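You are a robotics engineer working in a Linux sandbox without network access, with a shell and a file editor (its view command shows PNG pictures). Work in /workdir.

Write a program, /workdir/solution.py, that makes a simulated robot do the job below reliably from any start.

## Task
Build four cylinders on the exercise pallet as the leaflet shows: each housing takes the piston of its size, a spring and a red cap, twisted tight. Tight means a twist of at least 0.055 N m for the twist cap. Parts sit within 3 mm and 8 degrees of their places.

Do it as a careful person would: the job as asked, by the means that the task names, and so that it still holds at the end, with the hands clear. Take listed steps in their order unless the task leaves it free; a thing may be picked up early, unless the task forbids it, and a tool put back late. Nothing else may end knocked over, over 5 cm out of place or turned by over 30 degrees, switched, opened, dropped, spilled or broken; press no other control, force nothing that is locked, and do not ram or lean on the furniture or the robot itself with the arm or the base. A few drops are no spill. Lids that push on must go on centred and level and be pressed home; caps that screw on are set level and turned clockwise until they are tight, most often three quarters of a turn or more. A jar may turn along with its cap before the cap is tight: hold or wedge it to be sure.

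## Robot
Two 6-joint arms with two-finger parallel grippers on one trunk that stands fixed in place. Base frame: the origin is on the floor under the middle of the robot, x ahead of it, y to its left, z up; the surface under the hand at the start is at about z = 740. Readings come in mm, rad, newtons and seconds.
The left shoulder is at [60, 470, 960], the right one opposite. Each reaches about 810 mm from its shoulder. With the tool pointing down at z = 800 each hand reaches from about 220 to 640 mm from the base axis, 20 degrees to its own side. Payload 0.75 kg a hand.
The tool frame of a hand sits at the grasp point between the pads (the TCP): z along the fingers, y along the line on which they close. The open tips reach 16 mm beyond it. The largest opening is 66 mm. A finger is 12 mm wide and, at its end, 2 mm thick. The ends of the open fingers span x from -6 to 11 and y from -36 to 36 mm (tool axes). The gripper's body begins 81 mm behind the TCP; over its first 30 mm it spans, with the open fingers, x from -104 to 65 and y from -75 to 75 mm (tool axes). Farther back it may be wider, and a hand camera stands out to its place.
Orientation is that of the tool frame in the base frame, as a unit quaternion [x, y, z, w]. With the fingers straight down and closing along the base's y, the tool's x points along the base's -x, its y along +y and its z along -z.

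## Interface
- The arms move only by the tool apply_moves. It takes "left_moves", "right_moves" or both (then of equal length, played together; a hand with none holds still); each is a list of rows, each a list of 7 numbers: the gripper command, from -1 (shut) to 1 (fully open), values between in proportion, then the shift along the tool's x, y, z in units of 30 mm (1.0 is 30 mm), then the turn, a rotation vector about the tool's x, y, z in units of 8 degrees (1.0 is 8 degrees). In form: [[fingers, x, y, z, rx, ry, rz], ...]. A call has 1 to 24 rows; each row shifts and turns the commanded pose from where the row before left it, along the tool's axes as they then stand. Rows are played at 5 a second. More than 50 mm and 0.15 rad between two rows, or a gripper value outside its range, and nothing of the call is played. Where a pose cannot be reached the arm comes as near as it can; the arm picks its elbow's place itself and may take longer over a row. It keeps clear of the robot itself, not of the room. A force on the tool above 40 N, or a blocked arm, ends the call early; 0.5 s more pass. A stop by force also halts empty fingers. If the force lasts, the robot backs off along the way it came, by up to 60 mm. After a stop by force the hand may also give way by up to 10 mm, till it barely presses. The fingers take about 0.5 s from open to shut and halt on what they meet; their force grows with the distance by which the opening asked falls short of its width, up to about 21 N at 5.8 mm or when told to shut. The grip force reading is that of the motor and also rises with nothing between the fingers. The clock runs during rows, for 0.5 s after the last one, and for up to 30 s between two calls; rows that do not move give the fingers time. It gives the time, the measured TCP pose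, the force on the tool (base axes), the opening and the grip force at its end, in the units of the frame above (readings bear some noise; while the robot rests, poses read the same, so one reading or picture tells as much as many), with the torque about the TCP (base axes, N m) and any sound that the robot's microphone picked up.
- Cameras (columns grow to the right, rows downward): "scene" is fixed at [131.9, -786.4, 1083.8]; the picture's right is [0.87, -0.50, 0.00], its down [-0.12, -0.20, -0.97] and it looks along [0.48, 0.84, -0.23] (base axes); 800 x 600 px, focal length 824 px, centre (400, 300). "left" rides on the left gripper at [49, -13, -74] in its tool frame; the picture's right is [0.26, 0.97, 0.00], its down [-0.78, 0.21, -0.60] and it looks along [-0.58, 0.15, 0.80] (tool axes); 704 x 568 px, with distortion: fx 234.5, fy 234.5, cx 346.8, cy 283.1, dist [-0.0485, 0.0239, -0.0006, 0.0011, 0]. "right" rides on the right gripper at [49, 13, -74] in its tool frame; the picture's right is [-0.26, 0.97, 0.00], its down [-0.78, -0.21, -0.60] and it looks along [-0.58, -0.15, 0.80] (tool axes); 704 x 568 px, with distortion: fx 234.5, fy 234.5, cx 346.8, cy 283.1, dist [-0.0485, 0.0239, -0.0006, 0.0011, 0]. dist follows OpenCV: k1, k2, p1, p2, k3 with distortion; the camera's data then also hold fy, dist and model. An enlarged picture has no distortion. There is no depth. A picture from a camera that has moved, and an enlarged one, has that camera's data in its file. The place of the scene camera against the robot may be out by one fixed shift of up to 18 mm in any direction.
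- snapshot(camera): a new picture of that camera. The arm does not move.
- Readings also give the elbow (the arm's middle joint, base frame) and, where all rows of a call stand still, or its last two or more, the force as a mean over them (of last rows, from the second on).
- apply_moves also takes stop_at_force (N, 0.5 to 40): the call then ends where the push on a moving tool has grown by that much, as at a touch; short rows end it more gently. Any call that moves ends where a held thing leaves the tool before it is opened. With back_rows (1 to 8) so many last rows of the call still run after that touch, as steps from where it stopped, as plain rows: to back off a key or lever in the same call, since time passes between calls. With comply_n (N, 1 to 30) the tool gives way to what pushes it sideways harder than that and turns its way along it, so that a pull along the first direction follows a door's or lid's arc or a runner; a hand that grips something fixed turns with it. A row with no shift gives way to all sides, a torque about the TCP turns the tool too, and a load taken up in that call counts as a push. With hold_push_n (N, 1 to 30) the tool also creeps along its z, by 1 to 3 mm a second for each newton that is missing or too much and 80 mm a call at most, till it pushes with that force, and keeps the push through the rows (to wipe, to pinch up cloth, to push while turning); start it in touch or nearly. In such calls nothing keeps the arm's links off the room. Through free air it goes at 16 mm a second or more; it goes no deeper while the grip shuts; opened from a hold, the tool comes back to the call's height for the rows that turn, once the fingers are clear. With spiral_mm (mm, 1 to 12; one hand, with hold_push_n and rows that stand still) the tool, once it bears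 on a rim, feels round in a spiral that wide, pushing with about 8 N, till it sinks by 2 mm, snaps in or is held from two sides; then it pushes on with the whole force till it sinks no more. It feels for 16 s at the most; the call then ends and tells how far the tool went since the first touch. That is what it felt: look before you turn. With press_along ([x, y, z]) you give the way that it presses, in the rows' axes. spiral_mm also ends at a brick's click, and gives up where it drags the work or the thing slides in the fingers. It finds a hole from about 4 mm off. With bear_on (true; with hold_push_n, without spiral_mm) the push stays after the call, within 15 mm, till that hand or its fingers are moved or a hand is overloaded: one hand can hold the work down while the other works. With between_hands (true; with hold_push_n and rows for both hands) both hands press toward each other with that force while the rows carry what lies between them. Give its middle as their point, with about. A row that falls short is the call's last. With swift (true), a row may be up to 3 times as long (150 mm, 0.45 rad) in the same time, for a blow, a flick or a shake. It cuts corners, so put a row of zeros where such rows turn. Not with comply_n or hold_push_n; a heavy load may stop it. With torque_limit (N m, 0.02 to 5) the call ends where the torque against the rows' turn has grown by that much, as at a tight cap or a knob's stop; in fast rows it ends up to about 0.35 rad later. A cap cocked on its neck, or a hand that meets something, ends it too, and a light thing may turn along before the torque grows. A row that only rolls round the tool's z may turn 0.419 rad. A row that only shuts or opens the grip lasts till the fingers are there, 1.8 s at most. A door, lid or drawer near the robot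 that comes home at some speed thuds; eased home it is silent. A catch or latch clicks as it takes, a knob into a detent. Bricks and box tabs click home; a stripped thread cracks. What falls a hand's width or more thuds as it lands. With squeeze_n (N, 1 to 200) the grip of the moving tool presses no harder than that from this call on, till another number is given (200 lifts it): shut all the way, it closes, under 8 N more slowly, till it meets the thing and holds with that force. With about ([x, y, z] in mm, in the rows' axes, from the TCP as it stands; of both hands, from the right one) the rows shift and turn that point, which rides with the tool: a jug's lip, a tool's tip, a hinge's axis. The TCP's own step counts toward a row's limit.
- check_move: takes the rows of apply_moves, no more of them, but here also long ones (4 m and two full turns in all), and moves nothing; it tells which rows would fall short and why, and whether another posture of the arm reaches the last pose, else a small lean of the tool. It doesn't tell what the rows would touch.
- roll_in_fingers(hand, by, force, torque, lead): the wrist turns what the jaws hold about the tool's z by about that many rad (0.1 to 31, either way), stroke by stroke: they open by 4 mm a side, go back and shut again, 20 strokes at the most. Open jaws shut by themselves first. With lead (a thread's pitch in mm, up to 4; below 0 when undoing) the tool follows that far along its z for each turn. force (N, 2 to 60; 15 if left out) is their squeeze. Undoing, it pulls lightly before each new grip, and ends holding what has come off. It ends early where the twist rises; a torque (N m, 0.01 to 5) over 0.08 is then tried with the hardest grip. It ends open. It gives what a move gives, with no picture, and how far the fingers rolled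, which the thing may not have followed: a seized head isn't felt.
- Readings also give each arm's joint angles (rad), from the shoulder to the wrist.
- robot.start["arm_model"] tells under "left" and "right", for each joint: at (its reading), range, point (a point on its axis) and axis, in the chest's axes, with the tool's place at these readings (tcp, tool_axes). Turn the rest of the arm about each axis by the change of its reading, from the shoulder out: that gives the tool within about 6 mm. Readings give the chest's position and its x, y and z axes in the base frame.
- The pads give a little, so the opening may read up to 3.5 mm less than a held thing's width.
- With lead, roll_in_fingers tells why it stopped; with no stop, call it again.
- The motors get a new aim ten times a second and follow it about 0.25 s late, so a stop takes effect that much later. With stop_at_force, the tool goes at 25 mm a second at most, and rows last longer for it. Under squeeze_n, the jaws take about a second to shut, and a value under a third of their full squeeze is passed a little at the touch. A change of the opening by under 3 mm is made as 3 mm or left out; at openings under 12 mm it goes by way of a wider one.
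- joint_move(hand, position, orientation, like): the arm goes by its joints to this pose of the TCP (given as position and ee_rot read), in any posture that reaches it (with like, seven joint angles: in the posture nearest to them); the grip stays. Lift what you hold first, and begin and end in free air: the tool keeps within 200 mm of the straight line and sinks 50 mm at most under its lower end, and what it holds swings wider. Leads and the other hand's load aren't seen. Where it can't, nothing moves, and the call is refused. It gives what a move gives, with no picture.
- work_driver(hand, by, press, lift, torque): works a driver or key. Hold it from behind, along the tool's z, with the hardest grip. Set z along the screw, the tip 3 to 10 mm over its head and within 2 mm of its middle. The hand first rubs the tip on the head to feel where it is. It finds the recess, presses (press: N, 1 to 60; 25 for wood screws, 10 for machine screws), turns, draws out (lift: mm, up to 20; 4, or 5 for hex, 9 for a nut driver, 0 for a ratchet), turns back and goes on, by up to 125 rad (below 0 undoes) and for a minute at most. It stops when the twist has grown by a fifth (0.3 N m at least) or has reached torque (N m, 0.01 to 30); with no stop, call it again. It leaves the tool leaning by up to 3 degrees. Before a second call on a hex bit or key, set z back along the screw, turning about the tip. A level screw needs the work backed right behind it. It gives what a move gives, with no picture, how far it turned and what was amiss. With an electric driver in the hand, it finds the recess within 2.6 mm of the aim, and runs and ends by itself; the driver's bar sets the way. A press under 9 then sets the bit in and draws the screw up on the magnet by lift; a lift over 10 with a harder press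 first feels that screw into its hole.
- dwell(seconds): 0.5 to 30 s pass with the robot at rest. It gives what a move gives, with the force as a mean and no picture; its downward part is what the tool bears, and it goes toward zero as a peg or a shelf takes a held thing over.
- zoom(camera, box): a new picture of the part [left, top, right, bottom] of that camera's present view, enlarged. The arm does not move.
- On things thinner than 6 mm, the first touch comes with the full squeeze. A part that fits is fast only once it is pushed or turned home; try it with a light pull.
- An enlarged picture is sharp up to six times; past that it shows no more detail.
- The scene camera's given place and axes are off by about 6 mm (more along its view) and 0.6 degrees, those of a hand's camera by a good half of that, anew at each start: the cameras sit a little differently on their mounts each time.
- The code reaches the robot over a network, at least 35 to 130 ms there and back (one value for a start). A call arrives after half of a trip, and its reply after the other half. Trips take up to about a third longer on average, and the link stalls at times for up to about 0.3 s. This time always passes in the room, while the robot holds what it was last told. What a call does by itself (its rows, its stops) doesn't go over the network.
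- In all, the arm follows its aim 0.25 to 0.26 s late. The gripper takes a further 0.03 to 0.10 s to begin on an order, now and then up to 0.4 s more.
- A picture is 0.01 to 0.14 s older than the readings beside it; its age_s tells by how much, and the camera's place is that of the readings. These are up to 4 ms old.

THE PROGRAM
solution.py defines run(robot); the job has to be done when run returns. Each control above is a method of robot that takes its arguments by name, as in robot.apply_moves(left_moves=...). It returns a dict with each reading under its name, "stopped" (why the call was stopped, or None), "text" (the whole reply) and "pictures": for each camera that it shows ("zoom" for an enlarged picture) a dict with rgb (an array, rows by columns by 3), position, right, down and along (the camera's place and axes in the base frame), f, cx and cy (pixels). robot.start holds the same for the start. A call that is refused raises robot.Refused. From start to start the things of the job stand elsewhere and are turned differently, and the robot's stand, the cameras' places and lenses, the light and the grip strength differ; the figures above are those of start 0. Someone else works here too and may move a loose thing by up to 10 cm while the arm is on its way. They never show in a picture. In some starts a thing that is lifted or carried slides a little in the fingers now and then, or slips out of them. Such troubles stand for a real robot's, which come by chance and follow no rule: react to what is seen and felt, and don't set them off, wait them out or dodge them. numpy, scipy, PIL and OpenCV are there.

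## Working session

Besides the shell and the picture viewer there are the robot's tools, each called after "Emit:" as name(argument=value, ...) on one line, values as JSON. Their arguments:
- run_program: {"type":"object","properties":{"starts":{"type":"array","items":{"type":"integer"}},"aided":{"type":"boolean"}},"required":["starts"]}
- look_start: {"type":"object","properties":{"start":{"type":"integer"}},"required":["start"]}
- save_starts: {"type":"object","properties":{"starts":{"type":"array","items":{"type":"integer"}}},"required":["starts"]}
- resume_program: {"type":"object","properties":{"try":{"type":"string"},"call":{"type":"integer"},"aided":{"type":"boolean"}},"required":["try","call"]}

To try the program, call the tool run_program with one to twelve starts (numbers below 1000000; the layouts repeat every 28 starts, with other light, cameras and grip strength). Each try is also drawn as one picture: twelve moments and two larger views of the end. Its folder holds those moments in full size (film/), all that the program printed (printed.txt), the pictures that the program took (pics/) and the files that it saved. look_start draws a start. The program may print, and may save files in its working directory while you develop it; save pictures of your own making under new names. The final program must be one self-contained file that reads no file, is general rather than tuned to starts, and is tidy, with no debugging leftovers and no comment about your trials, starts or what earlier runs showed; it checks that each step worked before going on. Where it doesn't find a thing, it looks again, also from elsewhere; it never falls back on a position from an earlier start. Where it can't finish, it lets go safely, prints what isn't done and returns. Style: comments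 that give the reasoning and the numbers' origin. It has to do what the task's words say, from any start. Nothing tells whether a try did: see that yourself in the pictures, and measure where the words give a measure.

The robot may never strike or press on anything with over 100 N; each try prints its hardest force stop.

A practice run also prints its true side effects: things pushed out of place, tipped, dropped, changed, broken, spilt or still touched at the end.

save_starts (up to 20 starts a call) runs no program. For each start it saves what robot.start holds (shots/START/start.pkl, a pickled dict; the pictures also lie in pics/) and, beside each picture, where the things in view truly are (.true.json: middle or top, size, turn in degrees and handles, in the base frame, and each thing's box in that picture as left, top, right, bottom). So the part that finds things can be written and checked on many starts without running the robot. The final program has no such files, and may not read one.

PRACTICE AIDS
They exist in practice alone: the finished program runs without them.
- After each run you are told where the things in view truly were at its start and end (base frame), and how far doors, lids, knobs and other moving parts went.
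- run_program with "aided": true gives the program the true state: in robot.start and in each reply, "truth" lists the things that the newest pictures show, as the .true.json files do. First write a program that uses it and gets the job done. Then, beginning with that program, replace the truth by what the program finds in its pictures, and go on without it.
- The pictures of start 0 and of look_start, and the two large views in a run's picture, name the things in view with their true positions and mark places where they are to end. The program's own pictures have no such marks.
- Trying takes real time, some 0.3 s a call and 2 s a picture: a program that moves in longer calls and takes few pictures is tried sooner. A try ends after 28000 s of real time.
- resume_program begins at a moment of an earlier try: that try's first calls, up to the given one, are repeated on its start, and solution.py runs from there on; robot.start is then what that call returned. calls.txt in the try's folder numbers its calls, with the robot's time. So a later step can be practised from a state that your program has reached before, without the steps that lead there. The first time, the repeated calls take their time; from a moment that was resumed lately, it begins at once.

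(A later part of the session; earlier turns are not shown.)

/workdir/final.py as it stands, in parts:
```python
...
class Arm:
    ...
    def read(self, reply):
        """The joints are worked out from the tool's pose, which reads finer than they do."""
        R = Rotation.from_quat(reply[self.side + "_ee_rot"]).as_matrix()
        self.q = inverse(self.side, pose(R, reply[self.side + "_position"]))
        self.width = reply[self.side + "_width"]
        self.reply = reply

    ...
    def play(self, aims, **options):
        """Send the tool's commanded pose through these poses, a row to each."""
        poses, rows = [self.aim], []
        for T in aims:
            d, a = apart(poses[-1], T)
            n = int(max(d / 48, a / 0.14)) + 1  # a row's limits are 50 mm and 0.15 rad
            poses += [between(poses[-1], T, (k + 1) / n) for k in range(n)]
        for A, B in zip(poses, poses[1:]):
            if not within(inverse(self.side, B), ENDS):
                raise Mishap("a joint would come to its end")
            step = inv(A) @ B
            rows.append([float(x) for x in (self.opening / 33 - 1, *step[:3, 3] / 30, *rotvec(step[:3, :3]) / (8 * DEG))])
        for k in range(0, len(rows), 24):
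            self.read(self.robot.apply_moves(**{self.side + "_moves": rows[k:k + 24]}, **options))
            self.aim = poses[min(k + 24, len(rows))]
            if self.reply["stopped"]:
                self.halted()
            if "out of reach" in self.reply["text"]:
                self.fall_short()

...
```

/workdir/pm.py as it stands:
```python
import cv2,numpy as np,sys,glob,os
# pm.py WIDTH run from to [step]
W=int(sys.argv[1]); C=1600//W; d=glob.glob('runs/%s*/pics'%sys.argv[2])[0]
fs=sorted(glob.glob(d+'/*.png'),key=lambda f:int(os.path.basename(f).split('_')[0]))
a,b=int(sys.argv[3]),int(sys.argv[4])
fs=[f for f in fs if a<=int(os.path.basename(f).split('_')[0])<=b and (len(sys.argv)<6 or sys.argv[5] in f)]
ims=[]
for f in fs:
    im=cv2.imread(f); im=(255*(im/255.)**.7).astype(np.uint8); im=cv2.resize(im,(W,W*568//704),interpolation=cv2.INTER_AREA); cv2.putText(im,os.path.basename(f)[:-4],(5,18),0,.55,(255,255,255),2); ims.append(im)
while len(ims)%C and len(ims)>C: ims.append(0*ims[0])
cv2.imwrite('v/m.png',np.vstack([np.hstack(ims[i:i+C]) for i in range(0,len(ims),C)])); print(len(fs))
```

View /workdir/v/m.png

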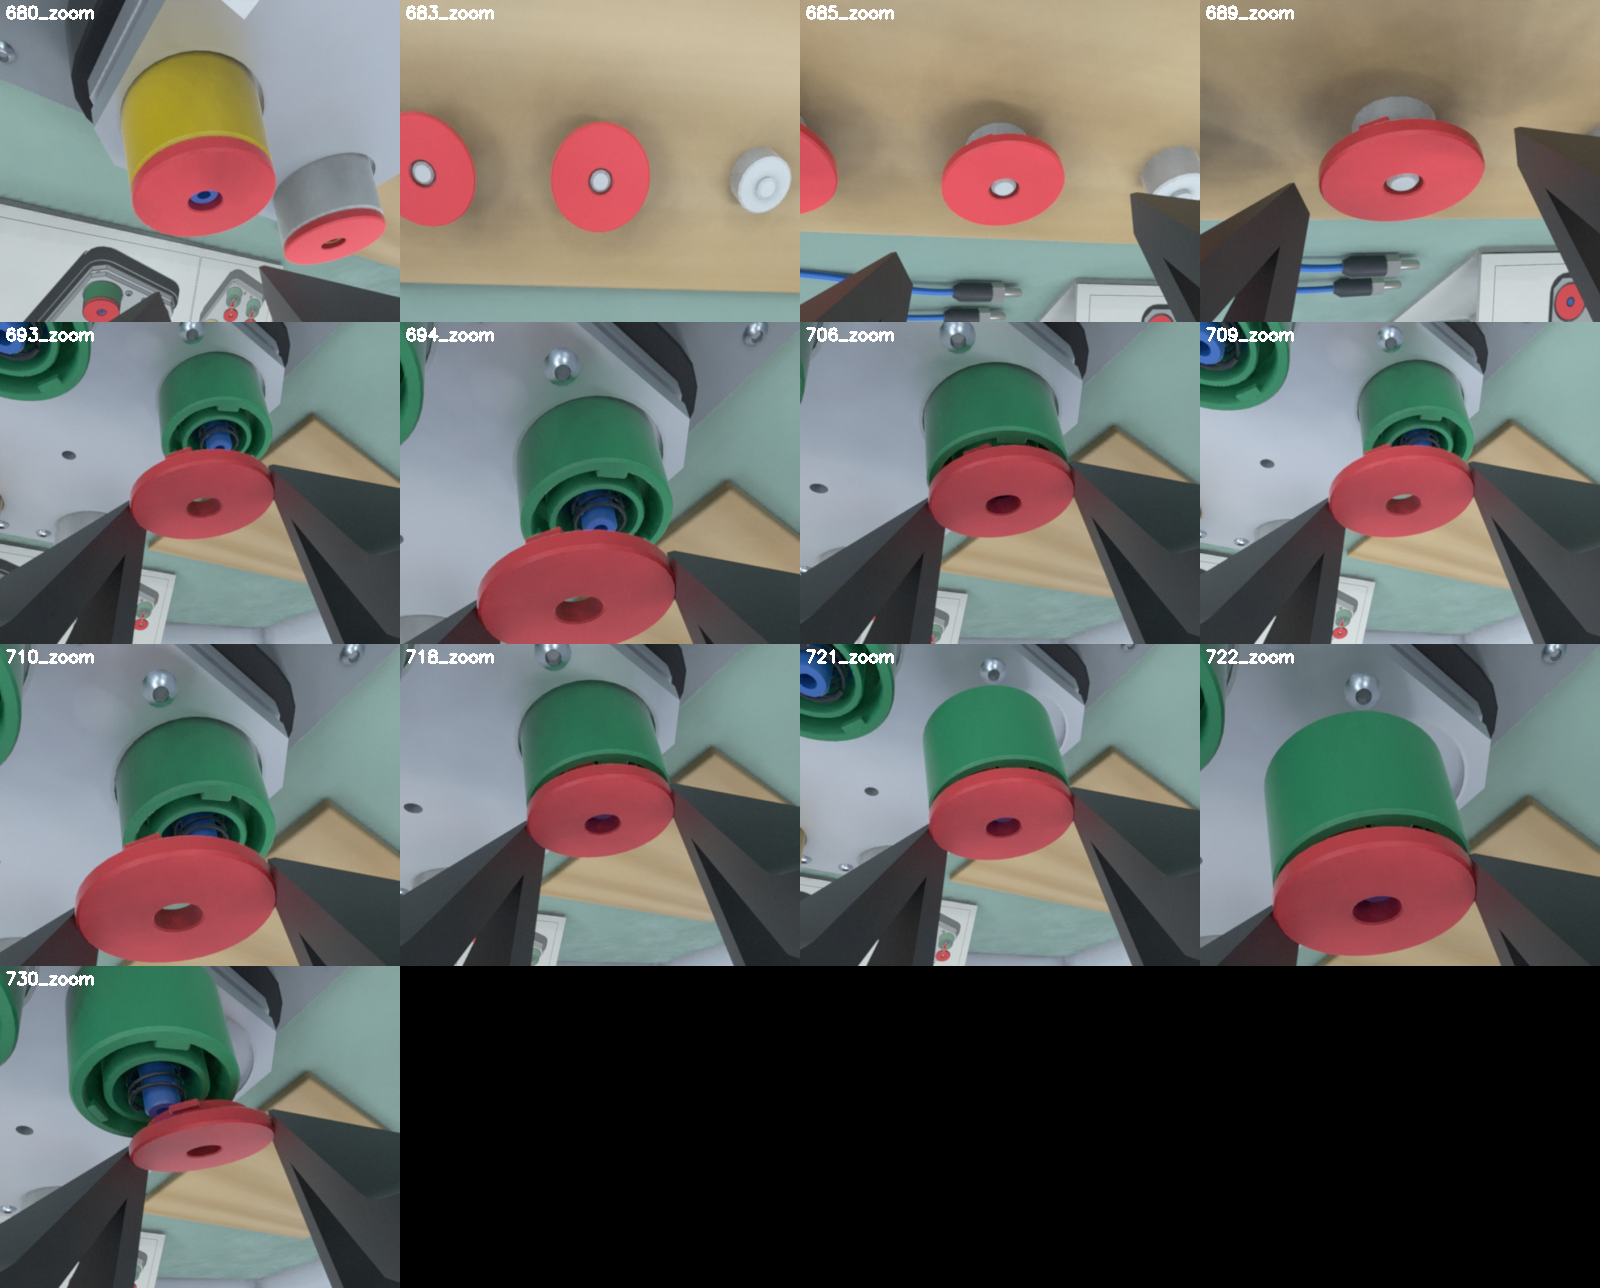

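```bash
cd /workdir; cat > t103.py <<'E'
import glob,re,numpy as np
rows=[]
for f in sorted(glob.glob('runs/0[5-7]*/log.txt')):
    L=open(f).read().split('\n'); step=None
    for i,l in enumerate(L):
        if '=====' in l: step=l.split('=====')[1].split()[0]
        if step=='3' and ' down [' in l and 'spare' in l:
            n=[float(x) for x in re.findall(r'-?\d+\.?\d*(?:e-?\d+)?',l.split('down')[1])]
            low=[x for x in L[max(0,i-3):i] if 'lower' in x]
            nxt=[x for x in L[i+1:i+40] if 'seated?' in x or ' down [' in x][:1]
            rows.append((f.split('/')[1],l.split()[0],n,low[-1].split('lower')[1] if low else '',nxt[0] if nxt else ''))
print(len(rows))
sp=np.array([r[2][3] for r in rows]); print(np.histogram(sp,np.arange(-4,4,.25)))
for r in sorted(rows,key=lambda r:r[2][3]):
    if r[2][3]<0.5: print(r[0],r[1],r[2],'|',' '.join(r[3].split()),'|',' '.join(r[4].split())[:90])
E
python3 t103.py
```

```text
418
(array([ 1,  1,  2,  0,  2,  2,  1,  4,  5,  2,  0,  4,  5,  3, 10, 12, 21,
       27, 26, 37, 39, 32, 63, 35, 28, 19, 22,  8,  4,  1,  0]), array([-4.  , -3.75, -3.5 , -3.25, -3.  , -2.75, -2.5 , -2.25, -2.  ,
       -1.75, -1.5 , -1.25, -1.  , -0.75, -0.5 , -0.25,  0.  ,  0.25,
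        0.5 ,  0.75,  1.  ,  1.25,  1.5 ,  1.75,  2.  ,  2.25,  2.5 ,
        2.75,  3.  ,  3.25,  3.5 ,  3.75]))
051_start243 #641 [0.5, -1.2, 28.1, -4.5, 3.0, -0.3] | [ 1.7 -1.3 28.2] push 5.94 | #655 down [ 0.6 0.3 25.6] spare -2.04 tilt [-4.9 -0.5]
051_start243 #583 [0.4, -0.5, 27.8, -4.17, -5.5, 0.4] | [ 0.3 -0.3 27.5] push 5.41 | #593 down [ 0.5 0.7 27.3] spare -3.73 tilt [-4.1 -0.6]
051_start243 #624 [0.0, 1.8, 27.4, -3.78, -5.0, -0.2] | [ 0.6 1.7 27.1] push 6.77 | #641 down [ 0.5 -1.2 28.1] spare -4.50 tilt [ 3. -0.3]
051_start243 #593 [0.5, 0.7, 27.3, -3.73, -4.1, -0.6] | [ 0.7 0.5 27.8] push 6.02 | #624 down [ 0. 1.8 27.4] spare -3.78 tilt [-5. -0.2]
051_start243 #671 [1.3, 0.0, 27.0, -3.37, -2.2, -1.0] | [ 2.8 -0.5 26.8] push 7.10 | 
051_start230 #588 [2.8, 0.9, 26.9, -3.3, -3.3, -0.1] | [ 3. 1. 27.] push 8.14 | #617 down [-0.3 0.6 24.7] spare -1.12 tilt [-0.7 -0.6]
051_start231 #725 [0.4, 0.2, 26.5, -2.93, -4.9, 0.0] | [ 0.4 0.2 26.5] push 5.22 | #737 down [ 0.5 -1.2 22.2] spare 1.40 tilt [-0.5 -0.2]
051_start238 #650 [-1.1, -0.5, 26.5, -2.87, -4.2, 0.6] | [-0.6 -0.6 26.2] push 5.47 | #662 down [ 1.1 0.7 23.1] spare 0.45 tilt [-5.1 0.3]
051_start231 #685 [1.5, 0.2, 26.3, -2.72, -6.0, -0.6] | [ 1.4 0.2 26.2] push 5.67 | #698 down [ 2.4 -0.5 25.7] spare -2.15 tilt [-9.3 0.5]
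051_start232 #600 [1.0, 0.4, 26.3, -2.67, -2.3, -0.6] | [ 1.5 0.2 26.4] push 6.40 | #634 down [-2.8 -0.5 24.3] spare -0.73 tilt [-0.1 0.4]
051_start247 #524 [1.3, -0.1, 26.0, -2.44, -1.9, 0.0] | [ 1.8 -0.1 26.2] push 5.02 | #557 down [-0.3 0.2 22.2] spare 1.42 tilt [-2.5 -0.2]
051_start231 #698 [2.4, -0.5, 25.7, -2.15, -9.3, 0.5] | [ 2.2 -0.5 25.4] push 6.02 | #725 down [ 0.4 0.2 26.5] spare -2.93 tilt [-4.9 0. ]
051_start232 #587 [5.8, 0.0, 25.7, -2.14, -4.5, -0.3] | [ 4.9 -0.4 25.1] push 6.77 | #600 down [ 1. 0.4 26.3] spare -2.67 tilt [-2.3 -0.6]
051_start243 #655 [0.6, 0.3, 25.6, -2.04, -4.9, -0.5] | [ 1.6 -0. 25.1] push 5.14 | #671 down [ 1.3 0. 27. ] spare -3.37 tilt [-2.2 -1. ]
051_start247 #513 [0.2, -0.2, 25.6, -2.04, -5.2, -0.0] | [-0. -0. 25.7] push 5.01 | #524 down [ 1.3 -0.1 26. ] spare -2.44 tilt [-1.9 0. ]
051_start243 #559 [3.0, 0.4, 25.5, -1.89, -4.6, 0.3] | [ 3.1 0.4 25.6] push 6.93 | #572 down [ 2. 0.2 25.4] spare -1.79 tilt [-3.4 0.7]
051_start247 #502 [-0.0, -0.6, 25.5, -1.87, -4.3, 0.2] | [-0.1 -0.5 25.5] push 5.09 | #513 down [ 0.2 -0.2 25.6] spare -2.04 tilt [-5.2 -0. ]
051_start231 #875 [1.8, -0.5, 25.4, -1.8, -2.7, -0.6] | [ 2.1 -0.5 25.4] push 5.32 | #888 down [ 1.7 -0.7 22.7] spare 0.92 tilt [-0.9 -0.2]
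051_start243 #572 [2.0, 0.2, 25.4, -1.79, -3.4, 0.7] | [ 2.6 0.3 25.1] push 6.53 | #583 down [ 0.4 -0.5 27.8] spare -4.17 tilt [-5.5 0.4]
051_start238 #763 [1.4, 0.2, 25.4, -1.77, -10.1, 0.6] | [ 0.8 0.3 25.3] push 5.55 | #774 down [ 0.7 -0.2 22.8] spare 0.75 tilt [-1.7 -0.1]
067_start341 #576 [2.0, 0.7, 26.4, -1.72, 1.3, 0.0] | [ 2.3 0.6 26.4] push 5.34 | #609 down [ 1.9 0.2 23. ] spare 1.69 tilt [3.4 1.4]
050_start197 #674 [4.0, -0.5, 25.1, -1.55, -7.0, -0.1] | [ 3.8 -0.5 25.1] push 7.07 | 
054_start266 #636 [2.7, -1.0, 25.9, -1.22, 2.7, 0.2] | [ 2.9 -1. 25.8] push 6.17 | #650 down [ 1.7 -0.3 24.5] spare 0.17 tilt [0.7 0.1]
051_start231 #669 [1.6, 0.8, 24.8, -1.19, 4.0, 1.2] | [ 3.3 0.8 24.8] push 5.81 | #685 down [ 1.5 0.2 26.3] spare -2.72 tilt [-6. -0.6]
054_start254 #620 [2.9, 0.5, 25.9, -1.15, 4.0, 0.3] | [ 3.3 0.5 25.8] push 6.11 | #631 down [ 0.9 0.5 23.3] spare 1.45 tilt [1.6 0.2]
051_start230 #617 [-0.3, 0.6, 24.7, -1.12, -0.7, -0.6] | [ 0.3 0.5 24.5] push 5.10 | #629 down [ 1. 0.1 22.9] spare 0.68 tilt [-5.1 -0.2]
051_start232 #571 [2.3, 0.2, 24.6, -0.97, 0.9, 1.0] | [ 3.1 0.4 24.6] push 7.13 | #587 down [ 5.8 0. 25.7] spare -2.14 tilt [-4.5 -0.3]
050_start203 #588 [3.2, -0.5, 24.5, -0.92, -5.8, 0.2] | [ 3.2 -0.5 24.5] push 5.13 | #598 down [-0.2 -0.6 22. ] spare 1.62 tilt [-2.1 0.5]
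051_start225 #683 [-3.2, 0.1, 24.5, -0.89, 2.0, 0.4] | [ 1.4 0.1 27. ] push 5.05 | #696 down [ 0.8 0.3 22.5] spare 1.07 tilt [1.5 0.1]
051_start230 #576 [2.3, 0.4, 24.4, -0.8, -2.4, 0.2] | [ 2.6 0.4 24.5] push 7.08 | #588 down [ 2.8 0.9 26.9] spare -3.30 tilt [-3.3 -0.1]
072_start359 #639 [0.8, 0.3, 25.6, -0.78, 1.0, 0.1] | [ 0.8 0.3 25.6] push 5.32 | #652 down [ 1.6 -0.2 24.3] spare 0.39 tilt [ 1.4 -0.2]
051_start232 #634 [-2.8, -0.5, 24.3, -0.73, -0.1, 0.4] | [ 1.6 -0.3 26.6] push 5.76 | #646 down [ 1.4 0. 22.4] spare 1.23 tilt [ 1. -0.]
071_start353 #670 [1.1, 0.3, 26.0, -0.61, 2.4, 0.1] | [ 2.3 -0. 25.5] push 5.16 | #710 down [ 1.7 -0.2 24.8] spare -0.10 tilt [0.5 0.3]
054_start256 #642 [2.6, 0.2, 25.3, -0.6, 2.6, 0.6] | [ 2.6 0.3 25.5] push 6.47 | #657 down [ 2.3 0.3 24.8] spare -0.10 tilt [0.6 0.2]
051_start247 #491 [1.2, 0.1, 24.1, -0.5, -4.0, 0.1] | [ 1.9 -0.1 23.5] push 2.13 | #502 down [-0. -0.6 25.5] spare -1.87 tilt [-4.3 0.2]
062_start293 #765 [1.6, 0.5, 25.2, -0.47, 6.1, -0.1] | [ 1.9 0.5 25.2] push 5.71 | #772 seated? red cap True 0.80 [0.6 0.6 0.4] tilt 0.22
067_start341 #538 [1.3, 0.8, 25.8, -0.44, 2.8, 0.2] | [ 1.5 0.8 25.9] push 5.01 | #551 down [ 1.5 0.8 26.2] spare -0.34 tilt [3.9 0.1]
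072_start359 #627 [3.0, 0.5, 25.1, -0.4, 0.7, -0.2] | [ 3. 0.4 25.1] push 6.01 | #639 down [ 0.8 0.3 25.6] spare -0.78 tilt [1. 0.1]
054_start274 #723 [2.8, 0.4, 25.0, -0.34, 1.9, -0.1] | [ 2.8 0.4 25. ] push 6.13 | #736 down [ 1.6 0.2 23.1] spare 1.60 tilt [1.4 0.1]
067_start341 #551 [1.5, 0.8, 26.2, -0.34, 3.9, 0.1] | [ 1.9 0.6 26.3] push 6.03 | #564 down [ 2.6 0.5 25.1] spare -0.17 tilt [1.6 0. ]
060_start291 #745 [2.5, 0.2, 25.4, -0.33, 1.7, 0.1] | [ 2.8 0.1 25.3] push 6.30 | #757 down [ 1.7 -0.4 25.2] spare -0.32 tilt [1.5 0. ]
060_start291 #757 [1.7, -0.4, 25.2, -0.32, 1.5, 0.0] | [ 2. -0.5 25.2] push 6.78 | #769 down [ 3.3 -0.8 26.1] spare 0.20 tilt [4.6 0.5]
064_start323 #666 [1.8, 0.0, 25.0, -0.32, 1.9, 0.0] | [ 2.2 -0. 24.8] push 5.61 | #681 down [ 2.2 0.4 26. ] spare -0.31 tilt [ 1.6 -0.4]
064_start323 #681 [2.2, 0.4, 26.0, -0.31, 1.6, -0.4] | [ 3.1 0.3 26. ] push 6.86 | #697 down [ 3.2 -0.4 26.3] spare -0.24 tilt [ 3.9 -0.7]
054_start266 #594 [2.0, 1.1, 24.9, -0.25, 1.3, -0.4] | [ 2.2 1. 24.9] push 5.25 | #606 down [ 0.5 0.6 24.5] spare 0.24 tilt [ 1.2 -0. ]
064_start323 #697 [3.2, -0.4, 26.3, -0.24, 3.9, -0.7] | [ 3.9 -0.5 26.2] push 7.64 | #711 down [ 2.2 -0.2 25.2] spare -0.23 tilt [ 1.8 -0.3]
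071_start353 #658 [2.9, 1.1, 25.9, -0.24, 5.2, 0.6] | [ 3.7 1. 25.8] push 5.99 | #670 down [ 1.1 0.3 26. ] spare -0.61 tilt [2.4 0.1]
064_start323 #711 [2.2, -0.2, 25.2, -0.23, 1.8, -0.3] | [ 2.5 -0.3 25.2] push 6.32 | #748 down [ 1.6 0.5 23. ] spare 1.66 tilt [2. 0.]
064_start323 #812 [-0.4, 0.4, 24.9, -0.17, 2.3, -0.1] | [ 0.2 0.3 24.3] push 3.67 | #825 down [ 1.7 0. 24.6] spare 0.10 tilt [ 2. -0.1]
067_start341 #564 [2.6, 0.5, 25.1, -0.17, 1.6, 0.0] | [ 2.7 0.4 25.1] push 5.10 | #576 down [ 2. 0.7 26.4] spare -1.72 tilt [1.3 0. ]
060_start291 #940 [1.2, 0.5, 24.8, -0.11, 1.8, -0.0] | [ 1.3 0.5 24.7] push 2.49 | #952 down [ 1.1 0.4 22.6] spare 2.09 tilt [1.4 0.1]
051_start238 #749 [0.4, -0.7, 23.7, -0.1, -1.0, -0.1] | [ 1.2 -0.9 23.5] push 4.01 | #763 down [ 1.4 0.2 25.4] spare -1.77 tilt [-10.1 0.6]
054_start256 #657 [2.3, 0.3, 24.8, -0.1, 0.6, 0.2] | [ 2.1 0.4 24.9] push 6.46 | #694 down [ 1.6 -0.6 22.4] spare 2.28 tilt [2.3 0.6]
071_start353 #710 [1.7, -0.2, 24.8, -0.1, 0.5, 0.3] | [ 1.7 -0.1 24.7] push 4.10 | #722 down [ 0.7 0.2 24.4] spare 0.30 tilt [ 1.4 -0.3]
054_start256 #628 [1.6, -0.1, 24.8, -0.05, 1.0, 0.4] | [ 1.4 -0. 24.9] push 6.66 | #642 down [ 2.6 0.2 25.3] spare -0.60 tilt [2.6 0.6]
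054_start254 #605 [3.1, 0.4, 24.7, -0.03, 7.2, 0.6] | [ 3.2 0.6 25.5] push 7.35 | #620 down [ 2.9 0.5 25.9] spare -1.15 tilt [4. 0.3]
054_start256 #615 [2.4, -0.2, 24.7, -0.0, 0.9, 0.3] | [ 2.2 -0.1 24.8] push 5.09 | #628 down [ 1.6 -0.1 24.8] spare -0.05 tilt [1. 0.4]
067_start341 #751 [-0.4, -0.3, 24.7, 0.0, 1.8, -0.0] | [-0.2 -0.4 24.6] push 2.87 | #755 seated? red cap True 0.83 [ 1.3 -0.6 0.2] tilt 0.44
054_start252 #716 [2.1, 0.2, 24.7, 0.03, 1.4, 0.0] | [ 2.1 0.2 24.7] push 3.26 | #720 seated? red cap True 0.88 [ 1.3 -0.1 0.8] tilt 0.18
051_start230 #775 [1.4, 0.0, 23.6, 0.04, 1.1, -0.2] | [ 2.1 0. 23.4] push 2.98 | #778 seated? red cap True 0.88 [ 1.5 -1. 0.1] tilt 0.29
067_start348 #668 [-0.7, 0.4, 24.6, 0.08, 1.9, -0.0] | [-0.4 0.4 24.4] push 2.99 | #672 seated? red cap True 0.80 [ 1.5 -1.1 0.2] tilt 0.52
051_start230 #689 [1.6, 0.5, 23.5, 0.09, -4.0, 0.2] | [ 1.7 0.5 23.5] push 2.99 | #692 seated? red cap True 0.87 [ 0.2 -0.6 -0. ] tilt 0.39
064_start323 #825 [1.7, 0.0, 24.6, 0.1, 2.0, -0.1] | [ 2.2 0. 24.2] push 3.96 | #829 seated? red cap True 0.77 [0.1 0.6 0.4] tilt 0.18
067_start347 #705 [-0.1, 0.2, 24.6, 0.11, 1.7, -0.2] | [-0.1 0.2 24.5] push 3.06 | #709 seated? red cap True 0.87 [ 1.5 -0.6 1.3] tilt 3.68
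062_start297 #723 [2.1, 0.7, 24.6, 0.12, 1.4, -0.2] | [ 2.3 0.7 24.6] push 3.86 | #728 seated? red cap True 0.85 [0.4 1.3 0.3] tilt 0.55
060_start291 #687 [-0.9, -0.3, 24.6, 0.14, 1.9, 0.0] | [-0.7 -0.3 24.4] push 2.20 | #691 seated? red cap True 0.78 [-0.4 -0.3 3.2] tilt 1.62
051_start240 #643 [0.5, 0.4, 23.4, 0.17, 1.1, -0.5] | [ 1.3 0.2 23.4] push 2.16 | #646 seated? red cap True 0.86 [-0.1 0.2 -0.3] tilt 0.35
054_start266 #650 [1.7, -0.3, 24.5, 0.17, 0.7, 0.1] | [ 1.7 -0.3 24.6] push 3.72 | #654 seated? red cap True 0.73 [-1.2 -0.3 0.3] tilt 0.54
064_start319 #571 [-0.3, 0.4, 24.5, 0.17, 2.2, 0.0] | [-0.2 0.4 24.5] push 3.17 | #575 seated? red cap True 0.83 [ 0.8 -1.2 0.5] tilt 0.78
060_start291 #769 [3.3, -0.8, 26.1, 0.2, 4.6, 0.5] | [ 2.2 -0.3 27.1] push 5.63 | #773 seated? red cap True 0.77 [-0.4 -0.4 0.3] tilt 0.42
064_start324 #732 [-0.1, 0.1, 24.5, 0.2, 1.6, 0.1] | [ 0.1 0. 24.3] push 3.58 | #736 seated? red cap True 0.80 [0.9 0.1 0. ] tilt 0.19
054_start255 #621 [1.6, 0.4, 24.5, 0.21, 1.6, 0.1] | [ 1.8 0.4 24.5] push 4.39 | #625 seated? red cap True 0.80 [-0.3 -0.7 -0.3] tilt 0.57
062_start293 #735 [1.7, 0.0, 24.5, 0.21, 7.0, 0.8] | [ 2.4 0.2 24.4] push 3.97 | #739 seated? red cap False 0.87 [ 1.4 -0.8 2.4] tilt 5.83
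054_start256 #821 [1.6, 0.5, 24.5, 0.22, 6.8, -0.7] | [ 2.2 0.4 24.4] push 4.21 | #825 seated? red cap False 0.86 [ 0.9 -1.3 2.5] tilt 6.31
071_start353 #569 [2.9, 1.2, 25.5, 0.22, 2.4, 0.4] | [ 3.4 1.1 25.4] push 6.92 | #574 seated? red cap True 0.85 [0.5 1.5 0.9] tilt 5.04
054_start266 #606 [0.5, 0.6, 24.5, 0.24, 1.2, -0.0] | [ 0.8 0.5 24.4] push 4.62 | #610 seated? red cap False 0.77 [ 0.2 -0.3 1.1] tilt 3.80
064_start326 #539 [-1.0, 0.2, 24.5, 0.24, 1.5, 0.4] | [-0.8 0.1 24.4] push 2.22 | #543 seated? red cap True 0.85 [ 0.7 -0.8 -0.3] tilt 0.48
071_start354 #582 [2.0, -0.1, 24.4, 0.28, 1.4, 0.4] | [ 2. -0.1 24.5] push 3.92 | #586 seated? red cap True 0.83 [ 1.1 -1.5 0.9] tilt 3.77
051_start231 #848 [0.7, 0.2, 23.3, 0.29, -2.7, -0.1] | [ 1. 0.1 23.3] push 1.57 | #851 seated? red cap False 0.89 [0.4 1.1 1.1] tilt 4.54
050_start197 #583 [1.3, -0.2, 23.3, 0.3, 5.0, 0.1] | [ 2.5 -0.1 23.2] push 2.73 | #587 seated? red cap False 0.89 [ 0.2 -0.2 -2.6] tilt 0.23
071_start353 #722 [0.7, 0.2, 24.4, 0.3, 1.4, -0.3] | [ 0.6 0.2 24.4] push 2.40 | #726 seated? red cap True 0.82 [ 1.1 -0.5 1.3] tilt 4.70
062_start295 #850 [0.6, 0.1, 24.4, 0.31, 2.0, -0.0] | [ 0.7 0.1 24.3] push 3.07 | #854 seated? red cap True 0.87 [1.1 0.3 0.5] tilt 0.10
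051_start247 #695 [0.7, -0.1, 23.3, 0.33, -1.2, 0.8] | [ 1.1 0. 23.5] push 2.40 | #698 seated? red cap True 0.84 [1. 0.4 1.1] tilt 0.28
062_start292 #1090 [2.1, 0.5, 24.4, 0.33, 1.9, 0.3] | [ 0. 0.5 24.2] push 3.27 | #1094 seated? red cap True 0.80 [1.9 1.2 0.1] tilt 0.45
064_start318 #500 [-0.0, 0.2, 24.4, 0.33, 1.6, 0.2] | [-0.1 0.2 24.4] push 2.31 | #504 seated? red cap True 0.68 [-0. -1.7 1.9] tilt 4.73
062_start293 #580 [0.8, 0.7, 24.3, 0.35, 1.1, 0.1] | [ 0.7 0.8 24.4] push 3.55 | #584 seated? red cap True 0.70 [-1.2 0.1 0.6] tilt 0.51
064_start325 #591 [0.3, 0.4, 24.3, 0.35, 1.5, -0.3] | [ 0.6 0.4 24.3] push 2.64 | #595 seated? red cap True 0.76 [ 0.8 -0.9 0.5] tilt 0.43
072_start359 #567 [-0.7, -0.3, 24.3, 0.36, 2.2, -0.2] | [-0.6 -0.3 24.2] push 2.26 | #571 seated? red cap True 0.84 [-2.2 0.4 2.9] tilt 1.85
062_start292 #983 [-0.1, 1.0, 24.3, 0.37, 2.0, -0.2] | [-0. 0.9 24.2] push 2.33 | #987 seated? red cap True 0.84 [-0.6 0.9 3.1] tilt 1.93
060_start284 #598 [0.1, -0.2, 24.3, 0.38, 2.3, 0.6] | [ 0.2 -0.2 24.3] push 2.27 | #602 seated? red cap True 0.81 [ 0.4 -1.1 0.3] tilt 0.34
067_start352 #589 [1.6, 0.9, 24.3, 0.39, 1.7, -0.0] | [ 1.6 0.9 24.3] push 3.75 | #593 seated? red cap True 0.72 [-0. 0.5 0.2] tilt 0.67
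072_start359 #652 [1.6, -0.2, 24.3, 0.39, 1.4, -0.2] | [ 1.7 -0.2 24.3] push 3.29 | #656 seated? red cap True 0.76 [-0.2 -0.3 0.7] tilt 3.86
051_start230 #746 [0.9, 0.0, 23.2, 0.4, -4.8, 0.5] | [ 1.1 0. 23.2] push 1.79 | #749 seated? red cap False 0.90 [1.2 0.4 1.2] tilt 4.74
064_start317 #503 [-1.4, -0.1, 24.3, 0.4, 2.2, 0.1] | [-1.3 -0. 24.2] push 2.21 | #507 seated? red cap True 0.78 [-1.2 0.5 3.4] tilt 1.69
071_start354 #678 [1.7, -0.2, 24.3, 0.4, 0.4, 0.2] | [ 1.5 -0.3 24.2] push 3.49 | #682 seated? red cap True 0.83 [0.7 0.3 1.2] tilt 4.67
060_start283 #659 [0.9, -0.2, 24.3, 0.42, 1.4, 0.1] | [ 0.9 -0.2 24.3] push 2.99 | #663 seated? red cap True 0.80 [-0.4 -2.2 -0.1] tilt 0.55
060_start286 #985 [1.0, 0.1, 24.3, 0.43, 1.4, -0.0] | [ 1.3 0. 24.2] push 3.20 | #989 seated? red cap True 0.75 [-0.1 -1.8 -0. ] tilt 0.42
072_start356 #902 [1.0, -0.0, 24.3, 0.43, 2.0, -0.1] | [ 1.1 -0. 24.2] push 2.99 | #906 seated? red cap True 0.87 [0.9 2.2 0.4] tilt 0.20
054_start252 #657 [-0.3, 1.1, 24.3, 0.44, 1.9, 0.3] | [-0.1 1.1 24.2] push 3.47 | #661 seated? red cap True 0.85 [ 1.3 -0.5 0.7] tilt 0.40
051_start238 #662 [1.1, 0.7, 23.1, 0.45, -5.1, 0.3] | [ 1.5 0.6 22.9] push 2.40 | #665 seated? red cap True 0.86 [1.6 0. 0.6] tilt 0.39
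062_start293 #630 [1.5, 0.1, 24.2, 0.45, 2.1, 0.3] | [ 1.9 0.1 24.1] push 2.99 | #634 seated? red cap True 0.77 [ 0.1 -0.9 -0.1] tilt 0.26
064_start321 #559 [2.0, 0.6, 24.2, 0.46, 1.8, 0.0] | [ 1.9 0.6 24.3] push 3.84 | #563 seated? red cap True 0.76 [-0.2 -1.5 0.3] tilt 0.37
064_start327 #622 [1.6, 0.3, 24.2, 0.46, 0.5, 0.0] | [ 2.1 0.4 24.2] push 3.39 | #626 seated? red cap True 0.80 [ 1.4 -0.3 0.3] tilt 0.40
064_start327 #561 [0.5, -0.5, 24.2, 0.47, 1.1, 0.5] | [ 0.2 -0.4 24.4] push 3.45 | #565 seated? red cap True 0.70 [ 0. -1.5 0.1] tilt 0.62
```

```bash
cd /workdir; cat devrun.py; cat src/f_finding.py | sed -n '1,200p'
```

```text
# dev harness
import sys; sys.path.insert(0,'/workdir/src')
import pickle,os,glob,json,time,traceback
import a_base
from i_job import *
import c_parts
TIMES=[]
SHAPES={**{k.name:k.shape for k in KINDS},**{k.name+' bulk':k.bulk for k in KINDS},'pallet':PALLET,'blue end':ROD_ENDS[BLUE],'brass end':ROD_ENDS[BRASS]}
a_base.NAMES.update({id(S):n for n,S in SHAPES.items()})
KIND={k.name:k for k in KINDS}
def loadview(path):
    d=np.load(path); covers,items,extra=pickle.loads(d['rest'].tobytes())
    v=View(dict(rgb=cv2.imdecode(d['png'],1),f=float(d['f']),cx=d['centre'][0]+.5,cy=d['centre'][1]+.5),d['camera'],d['table'])
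    v.covers=[(SHAPES[n] if isinstance(n,str) else Fingers(n),T) for n,T in covers]
    return v,items,extra
class Counted:
    def __init__(s,robot,n=0): s.__dict__.update(r=robot,n=n,start=robot.start,Refused=robot.Refused)
    def __getattr__(s,name):
        if name.startswith('__'): raise AttributeError(name)
        def f(**k):
            if s.n>LIMIT[0]: raise Stop()
            s.n+=1; t=time.time(); r=getattr(s.r,name)(**k); rows=len(k.get('left_moves',k.get('right_moves',[])))
            TIMES.append((name,rows,time.time()-t,len(r.get('pictures',{}))))
            if r.get('stopped'): note('STOPPED',r['stopped'])
            if 'truth' in r and name=='zoom': TRUTH[0]=r['truth']
            if r.get('sound'): note('SOUND',r['sound'])
            return r
        return f
    def __getstate__(s): return {'n':s.n}
    def __setstate__(s,d): s.__dict__.update(d)
TRUTH=[None]
_note=a_base.note
def true_line(near):
    T=TRUTH[0]
    if T is None: return ''
    things=T['things'] if isinstance(T,dict) else T
    D={t['name'].split()[-1]:t for t in things if norm(np.array(t['centre'][:2])-near[:2])<30}
    s=' '.join(f"{k}{np.array(t['centre'][:2],int)} t{t['tilt']} z{np.array(t['foot_top_z'],int)}" for k,t in D.items() if k in('cap','housing'))
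    return s+(' yaw %d REL %d'%(D['housing']['yaw'],(D['cap']['yaw']-D['housing']['yaw'])%360) if 'cap' in D and 'housing' in D else '')
_look=Arm.look
def look(arm,point=None,half=None):
    v=_look(arm,point,half)
    if point is not None and TRUTH[0] is not None and 800<point[2]<830:
        s=true_line(np.array(point))
        if 'REL' in s: note('      TRUE',s)
    return v
Arm.look=look
class Stop(BaseException): pass
class Pk(pickle.Pickler):
    def persistent_id(s,o): return o.name if isinstance(o,Kind) else None
class Un(pickle.Unpickler):
    def find_class(s,m,n): return super().find_class('i_job' if n=='Part' else m,n)
    def persistent_load(s,n): return [k for k in KINDS if k.name==n][0]
STOP=[None]; LIMIT=[10**6]; BUDGET=[170]; T0=time.time()
def checkpoint(job,name):
    rb=job.arms[0].robot
    for a in job.arms: a.reply={k:v for k,v in a.reply.items() if k!='pictures'}
    with open(f"ck_{name.replace(' ','_')}.pkl",'wb') as f: Pk(f).dump(job)
    note('=====',name,'t',int(job.arm.reply['time_s']),'real',int(time.time()-T0))
    LIMIT[0]=rb.n+BUDGET[0]
    if STOP[0] and name.startswith(STOP[0]): raise Stop()
Job.checkpoint=checkpoint
def load(path):
    return Un(open(path if path.startswith('/') else '/workdir/runs/'+path,'rb')).load()
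def start_no(): return int(os.getcwd().split('start')[-1].split('_')[0])
def main(robot,resume=None,stop=None,work=None):
    STOP[0]=stop
    if resume:
        job=load(resume); rb=job.arms[0].robot; rb.__dict__.update(r=robot,start=robot.start,Refused=robot.Refused)
    else:
        rb=Counted(robot); job=Job(rb)
    a_base.ROBOT[0]=rb
    try:
        (work or Job.work)(job); job.leave(); job.report(); print('DONE')
    except Stop: print('stop')
    except Exception:
        e=traceback.format_exc(); note(e); print(e[-200:])
    for n in {t[0] for t in TIMES}: note(n,len([t for t in TIMES if t[0]==n]),'rows',sum(t[1] for t in TIMES if t[0]==n),'time',sum(t[2] for t in TIMES if t[0]==n))
    note('cpu',time.process_time())
    print('calls',rb.n,'real',int(time.time()-T0))
# ---- chaos: drop the held part somewhere on its way, to practise the recovery
CHAOS={'p':0,'left':0,'kinds':None,'rng':None}
_play=Arm.play
def play(arm,aims,**o):
    C=CHAOS
    if arm.held and C['left']>0 and len(aims)>6 and (C['kinds'] is None or arm.held.kind.name.split()[-1] in C['kinds']) and C['rng'].random()<C['p']:
        C['left']-=1; k=int(C['rng'].integers(4,len(aims)))
        _play(arm,aims[:k],**o); op=arm.opening
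        note('CHAOS drop',arm.held.kind.name,arm.load.middle)
        arm.opening=min(66,arm.span+10); _play(arm,[arm.aim]*3); arm.opening=op; _play(arm,[arm.aim]*4)
        arm.reply['stopped']='chaos: the held thing left the tool'
        raise Mishap(arm.reply['stopped'])
    return _play(arm,aims,**o)
Arm.play=play
def chaos(p,left,kinds=None,seed=0):
    CHAOS.update(p=p,left=left,kinds=kinds,rng=np.random.default_rng(start_no()+seed)); BUDGET[0]=300
from e_room import *  # DEV
# ---------------------------------------------------------------- finding parts

SLIGHTLY = ((0, 1), (9, 6))  # the tilts tried on a part whose pose is roughly known
ANYHOW = tuple((tilt, round(16 * np.sin(tilt * DEG))) for tilt in range(20, 180, 20))  # on one that has fallen


def disc(r):
    a = np.arange(-int(r), int(r) + 1)
    return (np.hypot(*np.meshgrid(a, a)) <= r).astype(np.uint8)


def mean_in(mask, r):
    return cv2.filter2D(mask.astype(np.float32), -1, disc(r) / disc(r).sum())


class Ground:
    """A picture laid flat at the height of its middle, a cell to the mm."""

    def __init__(self, view, middle, half):
        steps = np.arange(-half, half + 1.0)
        self.points = middle + np.stack(np.meshgrid(steps, steps, [0], indexing="ij"), -1)[:, :, 0]
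        self.seen = view.shows(self.points.reshape(-1, 3)).reshape(len(steps), -1)
        blur = 0.3 * view.f / view.depth(middle)
        self.rgb = view.sample(cv2.GaussianBlur(view.rgb, (0, 0), blur), view.pixel(self.points))
        self.seen &= self.rgb.any(-1)  # the corners that undistorting leaves empty
        self.colour = colours(self.rgb, view.table)

    def shows(self, p, r):
        """Whether all within r of p is in the picture."""
        near = norm(self.points - p, axis=-1) < r
        return near.sum() > 3 * r * r and self.seen[near].all()

    def spots(self, kind):
        """Patches of the kind's colour and size as (score, point), the clearest first."""
        colour = self.colour
        if kind is SPRING:  # the ground shows through it: it is only darker than what is round it
            light = colour["light"].astype(np.float32)
            mask = cv2.morphologyEx(light, cv2.MORPH_CLOSE, disc(11)) - light > 0.22
            mask &= mean_in(colour["blue"] | colour["green"] | colour["brass"] | colour["red"], 3) < 0.1
        else:
            mask = colour[kind.shape.colour]
        mask, r = mask & self.seen, kind.spot
        near, far = 1.3 * r + 6, 1.3 * r + 12
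        around = (mean_in(mask, far) * far ** 2 - mean_in(mask, near) * near ** 2) / (far ** 2 - near ** 2)
        score = cv2.GaussianBlur(mean_in(mask, r) - around, (0, 0), 2)
        whole = mean_in(self.seen, r + 4) > (0.97 if kind is SPRING else 0.65)  # the fingers' edges are dark too
        peaks = (score == cv2.dilate(score, disc(r + 5))) & (score > 0.3) & whole
        return sorted(zip(score[peaks], self.points[peaks]), key=SCORE, reverse=True)

    def gaps(self):
        """For each cell, how far it is from the board or anything else on the table."""
        taken = (mean_in(self.seen & ~self.colour["table"], 1.5) > 0.6).astype(np.uint8)
        return cv2.distanceTransform(1 - taken, cv2.DIST_L2, 3).clip(0, 30) - cv2.distanceTransform(taken, cv2.DIST_L2, 3).clip(0, 30)


def tint(view, kind, P, strictness=0.7):
    """The share of these points, of those that show, that has the part's colour in the picture."""
    P = P[view.shows(P)]
    if len(P) == 0:
        return 0.0
    return colours(view.sample(view.rgb, view.pixel(P)[None]), view.table, strictness)[kind.shape.colour].mean()


def sight(view, kind, T, reach, tilts, depth):
    """Fit a part within reach mm of pose T, and depth mm nearer or farther. Rings of
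    another part may fit too, but a true fit has the part's colour on 70 % of its body or more."""
    guesses = tipped(T, kind.middle, tilts)
    if kind is SPRING:
        guesses = [G @ pose(about_z(k * np.pi / 3)) for G in guesses for k in range(6)]
    score, T = view.find(kind.shape, view.at_depths(guesses, kind.middle, (-depth, 0, depth)), reach, kind.grain)
    return score * (1 if kind is SPRING else min(1, tint(view, kind, apply(T, kind.body)) / 0.7) ** 2), T


def likeliest(view, kind, fits):
    """The best fit, given that a part's two ends are not equally easy to fit."""
    def worth(fit):
        part = Part(kind, fit[1])
        if kind in ROD_ENDS:  # a piston cannot stand on its rod
            return 0 if part.flipped else fit[0]
        return fit[0] * (kind.odds if part.pose[:3, 2] @ (view.eye - part.middle) < 0 else 1)

    return max(fits, key=worth)


def either_end(view, kind, fit):
    """The fit, or the same end for end: a housing or a cap has much the same outline both ways."""
    if kind is SPRING or kind in ROD_ENDS:
        return fit
    return likeliest(view, kind, [fit, sight(view, kind, end_for_end(kind, fit[1]), 5, SLIGHTLY, 3)])


def identify(view, kind, p, tilts):
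    """Fit a part at a spot, at any of these tilts. The first fit may have got only
    the widest part of its outline right, so tilts round that one are tried too."""
    first = likeliest(view, kind, [sight(view, kind, pose(p=p - kind.middle), 10, [tilt], 7) for tilt in tilts])
    if kind is SPRING or first[0] < 0.25:
        return first
    second = sight(view, kind, first[1], 5, ((0, 1), (6, 6), (12, 12), (18, 18)), 3)
    return either_end(view, kind, likeliest(view, kind, [first, second]))


def laid(part):
    """The part's pose, tipped about its middle as it lies on a flat surface, with its y level."""
    R = about_z(np.arctan2(part.pose[1, 2], part.pose[0, 2])) @ about_y(part.kind.tilts[-1][0] * DEG)
    return pose(R, part.middle - R @ part.kind.middle)


def unsunk(view, kind, fit, before):
    """The fit, unless it has a piston sunk into the table: the shiny rod may mirror the leaflet and be
    missed. The piston is then laid on the table, headed as in the pose before, and fitted without tipping."""
    part = Part(kind, fit[1])
    if kind not in ROD_ENDS or part.lowest > TABLE - 3 or max(before[2, 2], part.pose[2, 2]) > 0.5:
        return fit
    part = settled(Part(kind, laid(Part(kind, before))), view.eye, 0)
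    return view.find(kind.shape, view.at_depths([part.pose], kind.middle, (-2, 0, 2)), 8, kind.grain, freedom=4)


def stands_out(view, part):
    """Whether the part's colour ends with it. The holder and the leaflet are large patches of silver."""
    if part.kind is SPRING:
        return True
    reach = norm(part.kind.skin - part.kind.middle, axis=1).max() + 2
    facing = pose(swing(UP, view.eye - part.middle), part.middle)
    return tint(view, part.kind, apply(facing, ring(reach, 0)[:, :3]), 1) < 0.3


def coiled_round(view, T):
    """Whether a spring stands round the rod of the piston at pose T. Beside a bare rod the colour
    changes smoothly, and this measure of its kinks is about 0.1; a wire makes it 0.2 to 0.7."""
    level_with_top = T[:3, 3] + 20.5 * UP
    toward = np.arctan2(*(view.eye - level_with_top)[1::-1])
    across = np.arange(4.7, 7.7, 0.15)[:, None] * level(toward + np.pi / 2)
    P = np.array([level_with_top + d * level(toward) + side * across for d in np.arange(-2.5, 2.6, 0.5) for side in (1, -1)])
    lines = view.sample(view.smooth, view.pixel(P)) / np.sqrt(view.table + 8)
    return np.median(norm(lines[:, 8:] + lines[:, :-8] - 2 * lines[:, 4:-4], axis=-1).max(1)) > 0.15


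def end_bare(view, kind, T):
    """Whether the end of the piston's rod shows all round: a spring that stood too high would cross it."""
    return tint(view, kind, apply(T, ring(2.9, 24.4, step=0.3)[:, :3])) > 0.93


def settled(part, eye, trust):
    """What stands on a flat surface is quite upright, and what lies on the table rests on it: a few
    degrees are the fit's error, and so is a distance from the eye that is more than trust mm out."""
    axis, flat = part.pose[:3, 2], laid(part)[:3, 2]
    if abs(axis[2]) > np.cos(5 * DEG):
        part.pose = turned(part.pose, swing(axis, UP * np.sign(axis[2])), part.middle)
    elif part.lowest < TABLE + 4:
        if angle(axis, flat) < 8 * DEG:
            part.pose = turned(part.pose, swing(axis, flat), part.middle)
        ray, height = eye - part.middle, part.lowest - TABLE
        part.pose = shifted(part.pose, ray / ray[2] * (np.clip(height, -trust, trust) - height))
    return part
```

```bash
cd /workdir; sed -n '150,330p' runs/074_start387/calls.txt | tr '\n' '|' | sed 's/apply_moves/m/g; s/ s / /g'; python3 pm.py 266 074_start387 160 262
```

```text
150 250.1 m|151 250.3 snapshot|152 250.5 zoom|153 263.3 m|154 263.4 zoom|155 265.1 m|156 267.2 m|157 268.6 m|158 268.8 zoom|159 271.4 m|160 273.9 m|161 274.1 zoom|162 275.7 m|163 277.1 m|164 279.6 m|165 282.9 m|166 283.0 snapshot|167 284.4 m|168 284.6 snapshot|169 284.8 zoom|170 301.2 m|171 302.5 m|172 302.6 snapshot|173 302.9 zoom|174 307.0 m|175 307.1 snapshot|176 307.4 zoom|177 323.8 m|178 325.1 m|179 325.2 snapshot|180 325.5 zoom|181 330.0 m|182 330.2 snapshot|183 330.5 zoom|184 348.2 m|185 349.4 m|186 349.6 snapshot|187 349.8 zoom|188 354.4 m|189 354.5 snapshot|190 354.9 zoom|191 371.2 m|192 372.5 m|193 372.6 snapshot|194 372.9 zoom|195 377.3 m|196 377.4 snapshot|197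 377.7 zoom|198 394.2 m|199 395.5 m|200 395.7 snapshot|201 396.0 zoom|202 400.6 m|203 400.7 snapshot|204 401.0 zoom|205 418.9 m|206 420.1 m|207 420.2 snapshot|208 420.6 zoom|209 425.2 m|210 425.3 snapshot|211 425.6 zoom|212 443.0 m|213 444.4 m|214 444.5 snapshot|215 444.8 zoom|216 449.4 m|217 449.6 snapshot|218 449.9 zoom|219 466.9 m|220 468.1 m|221 468.3 snapshot|222 468.5 zoom|223 472.6 m|224 472.8 snapshot|225 473.0 zoom|226 490.2 m|227 491.5 m|228 491.6 snapshot|229 491.9 zoom|230 496.5 m|231 496.6 snapshot|232 496.9 zoom|233 514.5 m|234 515.8 m|235 515.9 snapshot|236 516.2 zoom|237 520.8 m|238 520.9 snapshot|239 521.2 zoom|240 538.9 m|241 540.2 m|242 540.4 snapshot|243 540.6 zoom|244 545.3 m|245 545.4 snapshot|246 545.7 zoom|247 562.9 m|248 564.1 m|249 564.3 snapshot|250 564.5 zoom|251 569.4 m|252 569.5 snapshot|253 569.8 zoom|254 586.7 m|255 588.0 m|256 588.1 snapshot|257 588.4 zoom|258 592.9 m|259 593.0 snapshot|260 593.3 zoom|261 610.6 m|262 611.9 m|263 612.0 snapshot|264 612.3 zoom|265 616.1 m|266 616.2 snapshot|267 616.5 zoom|268 632.5 m|269 633.8 m|270 633.9 snapshot|271 634.1 zoom|272 637.8 m|273 637.9 snapshot|274 638.2 zoom|275 652.5 m|276 653.9 m|277 654.1 snapshot|278 654.3 zoom|279 658.0 m|280 658.1 snapshot|281 658.4 zoom|282 672.4 m|283 673.6 m|284 673.7 snapshot|285 674.0 zoom|286 677.8 m|287 677.9 snapshot|288 678.1 zoom|289 693.0 m|290 694.2 m|291 694.4 snapshot|292 694.6 zoom|293 698.4 m|294 698.6 snapshot|295 698.8 zoom|296 713.1 m|297 714.4 m|298 714.5 snapshot|299 714.9 zoom|300 718.3 m|301 718.5 snapshot|302 718.8 zoom|303 733.1 m|304 734.4 m|305 734.5 snapshot|306 734.8 zoom|307 738.4 m|308 738.6 snapshot|309 738.9 zoom|310 753.8 m|311 755.1 m|312 755.3 snapshot|313 755.5 zoom|314 759.2 m|315 759.4 snapshot|316 759.7 zoom|317 774.3 m|318 775.5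 m|319 775.6 snapshot|320 775.9 zoom|321 779.8 m|322 779.9 snapshot|323 780.2 zoom|324 794.7 m|325 795.9 m|326 796.1 snapshot|327 796.4 zoom|328 800.0 m|329 800.2 snapshot|330 800.4 zoom|44
```

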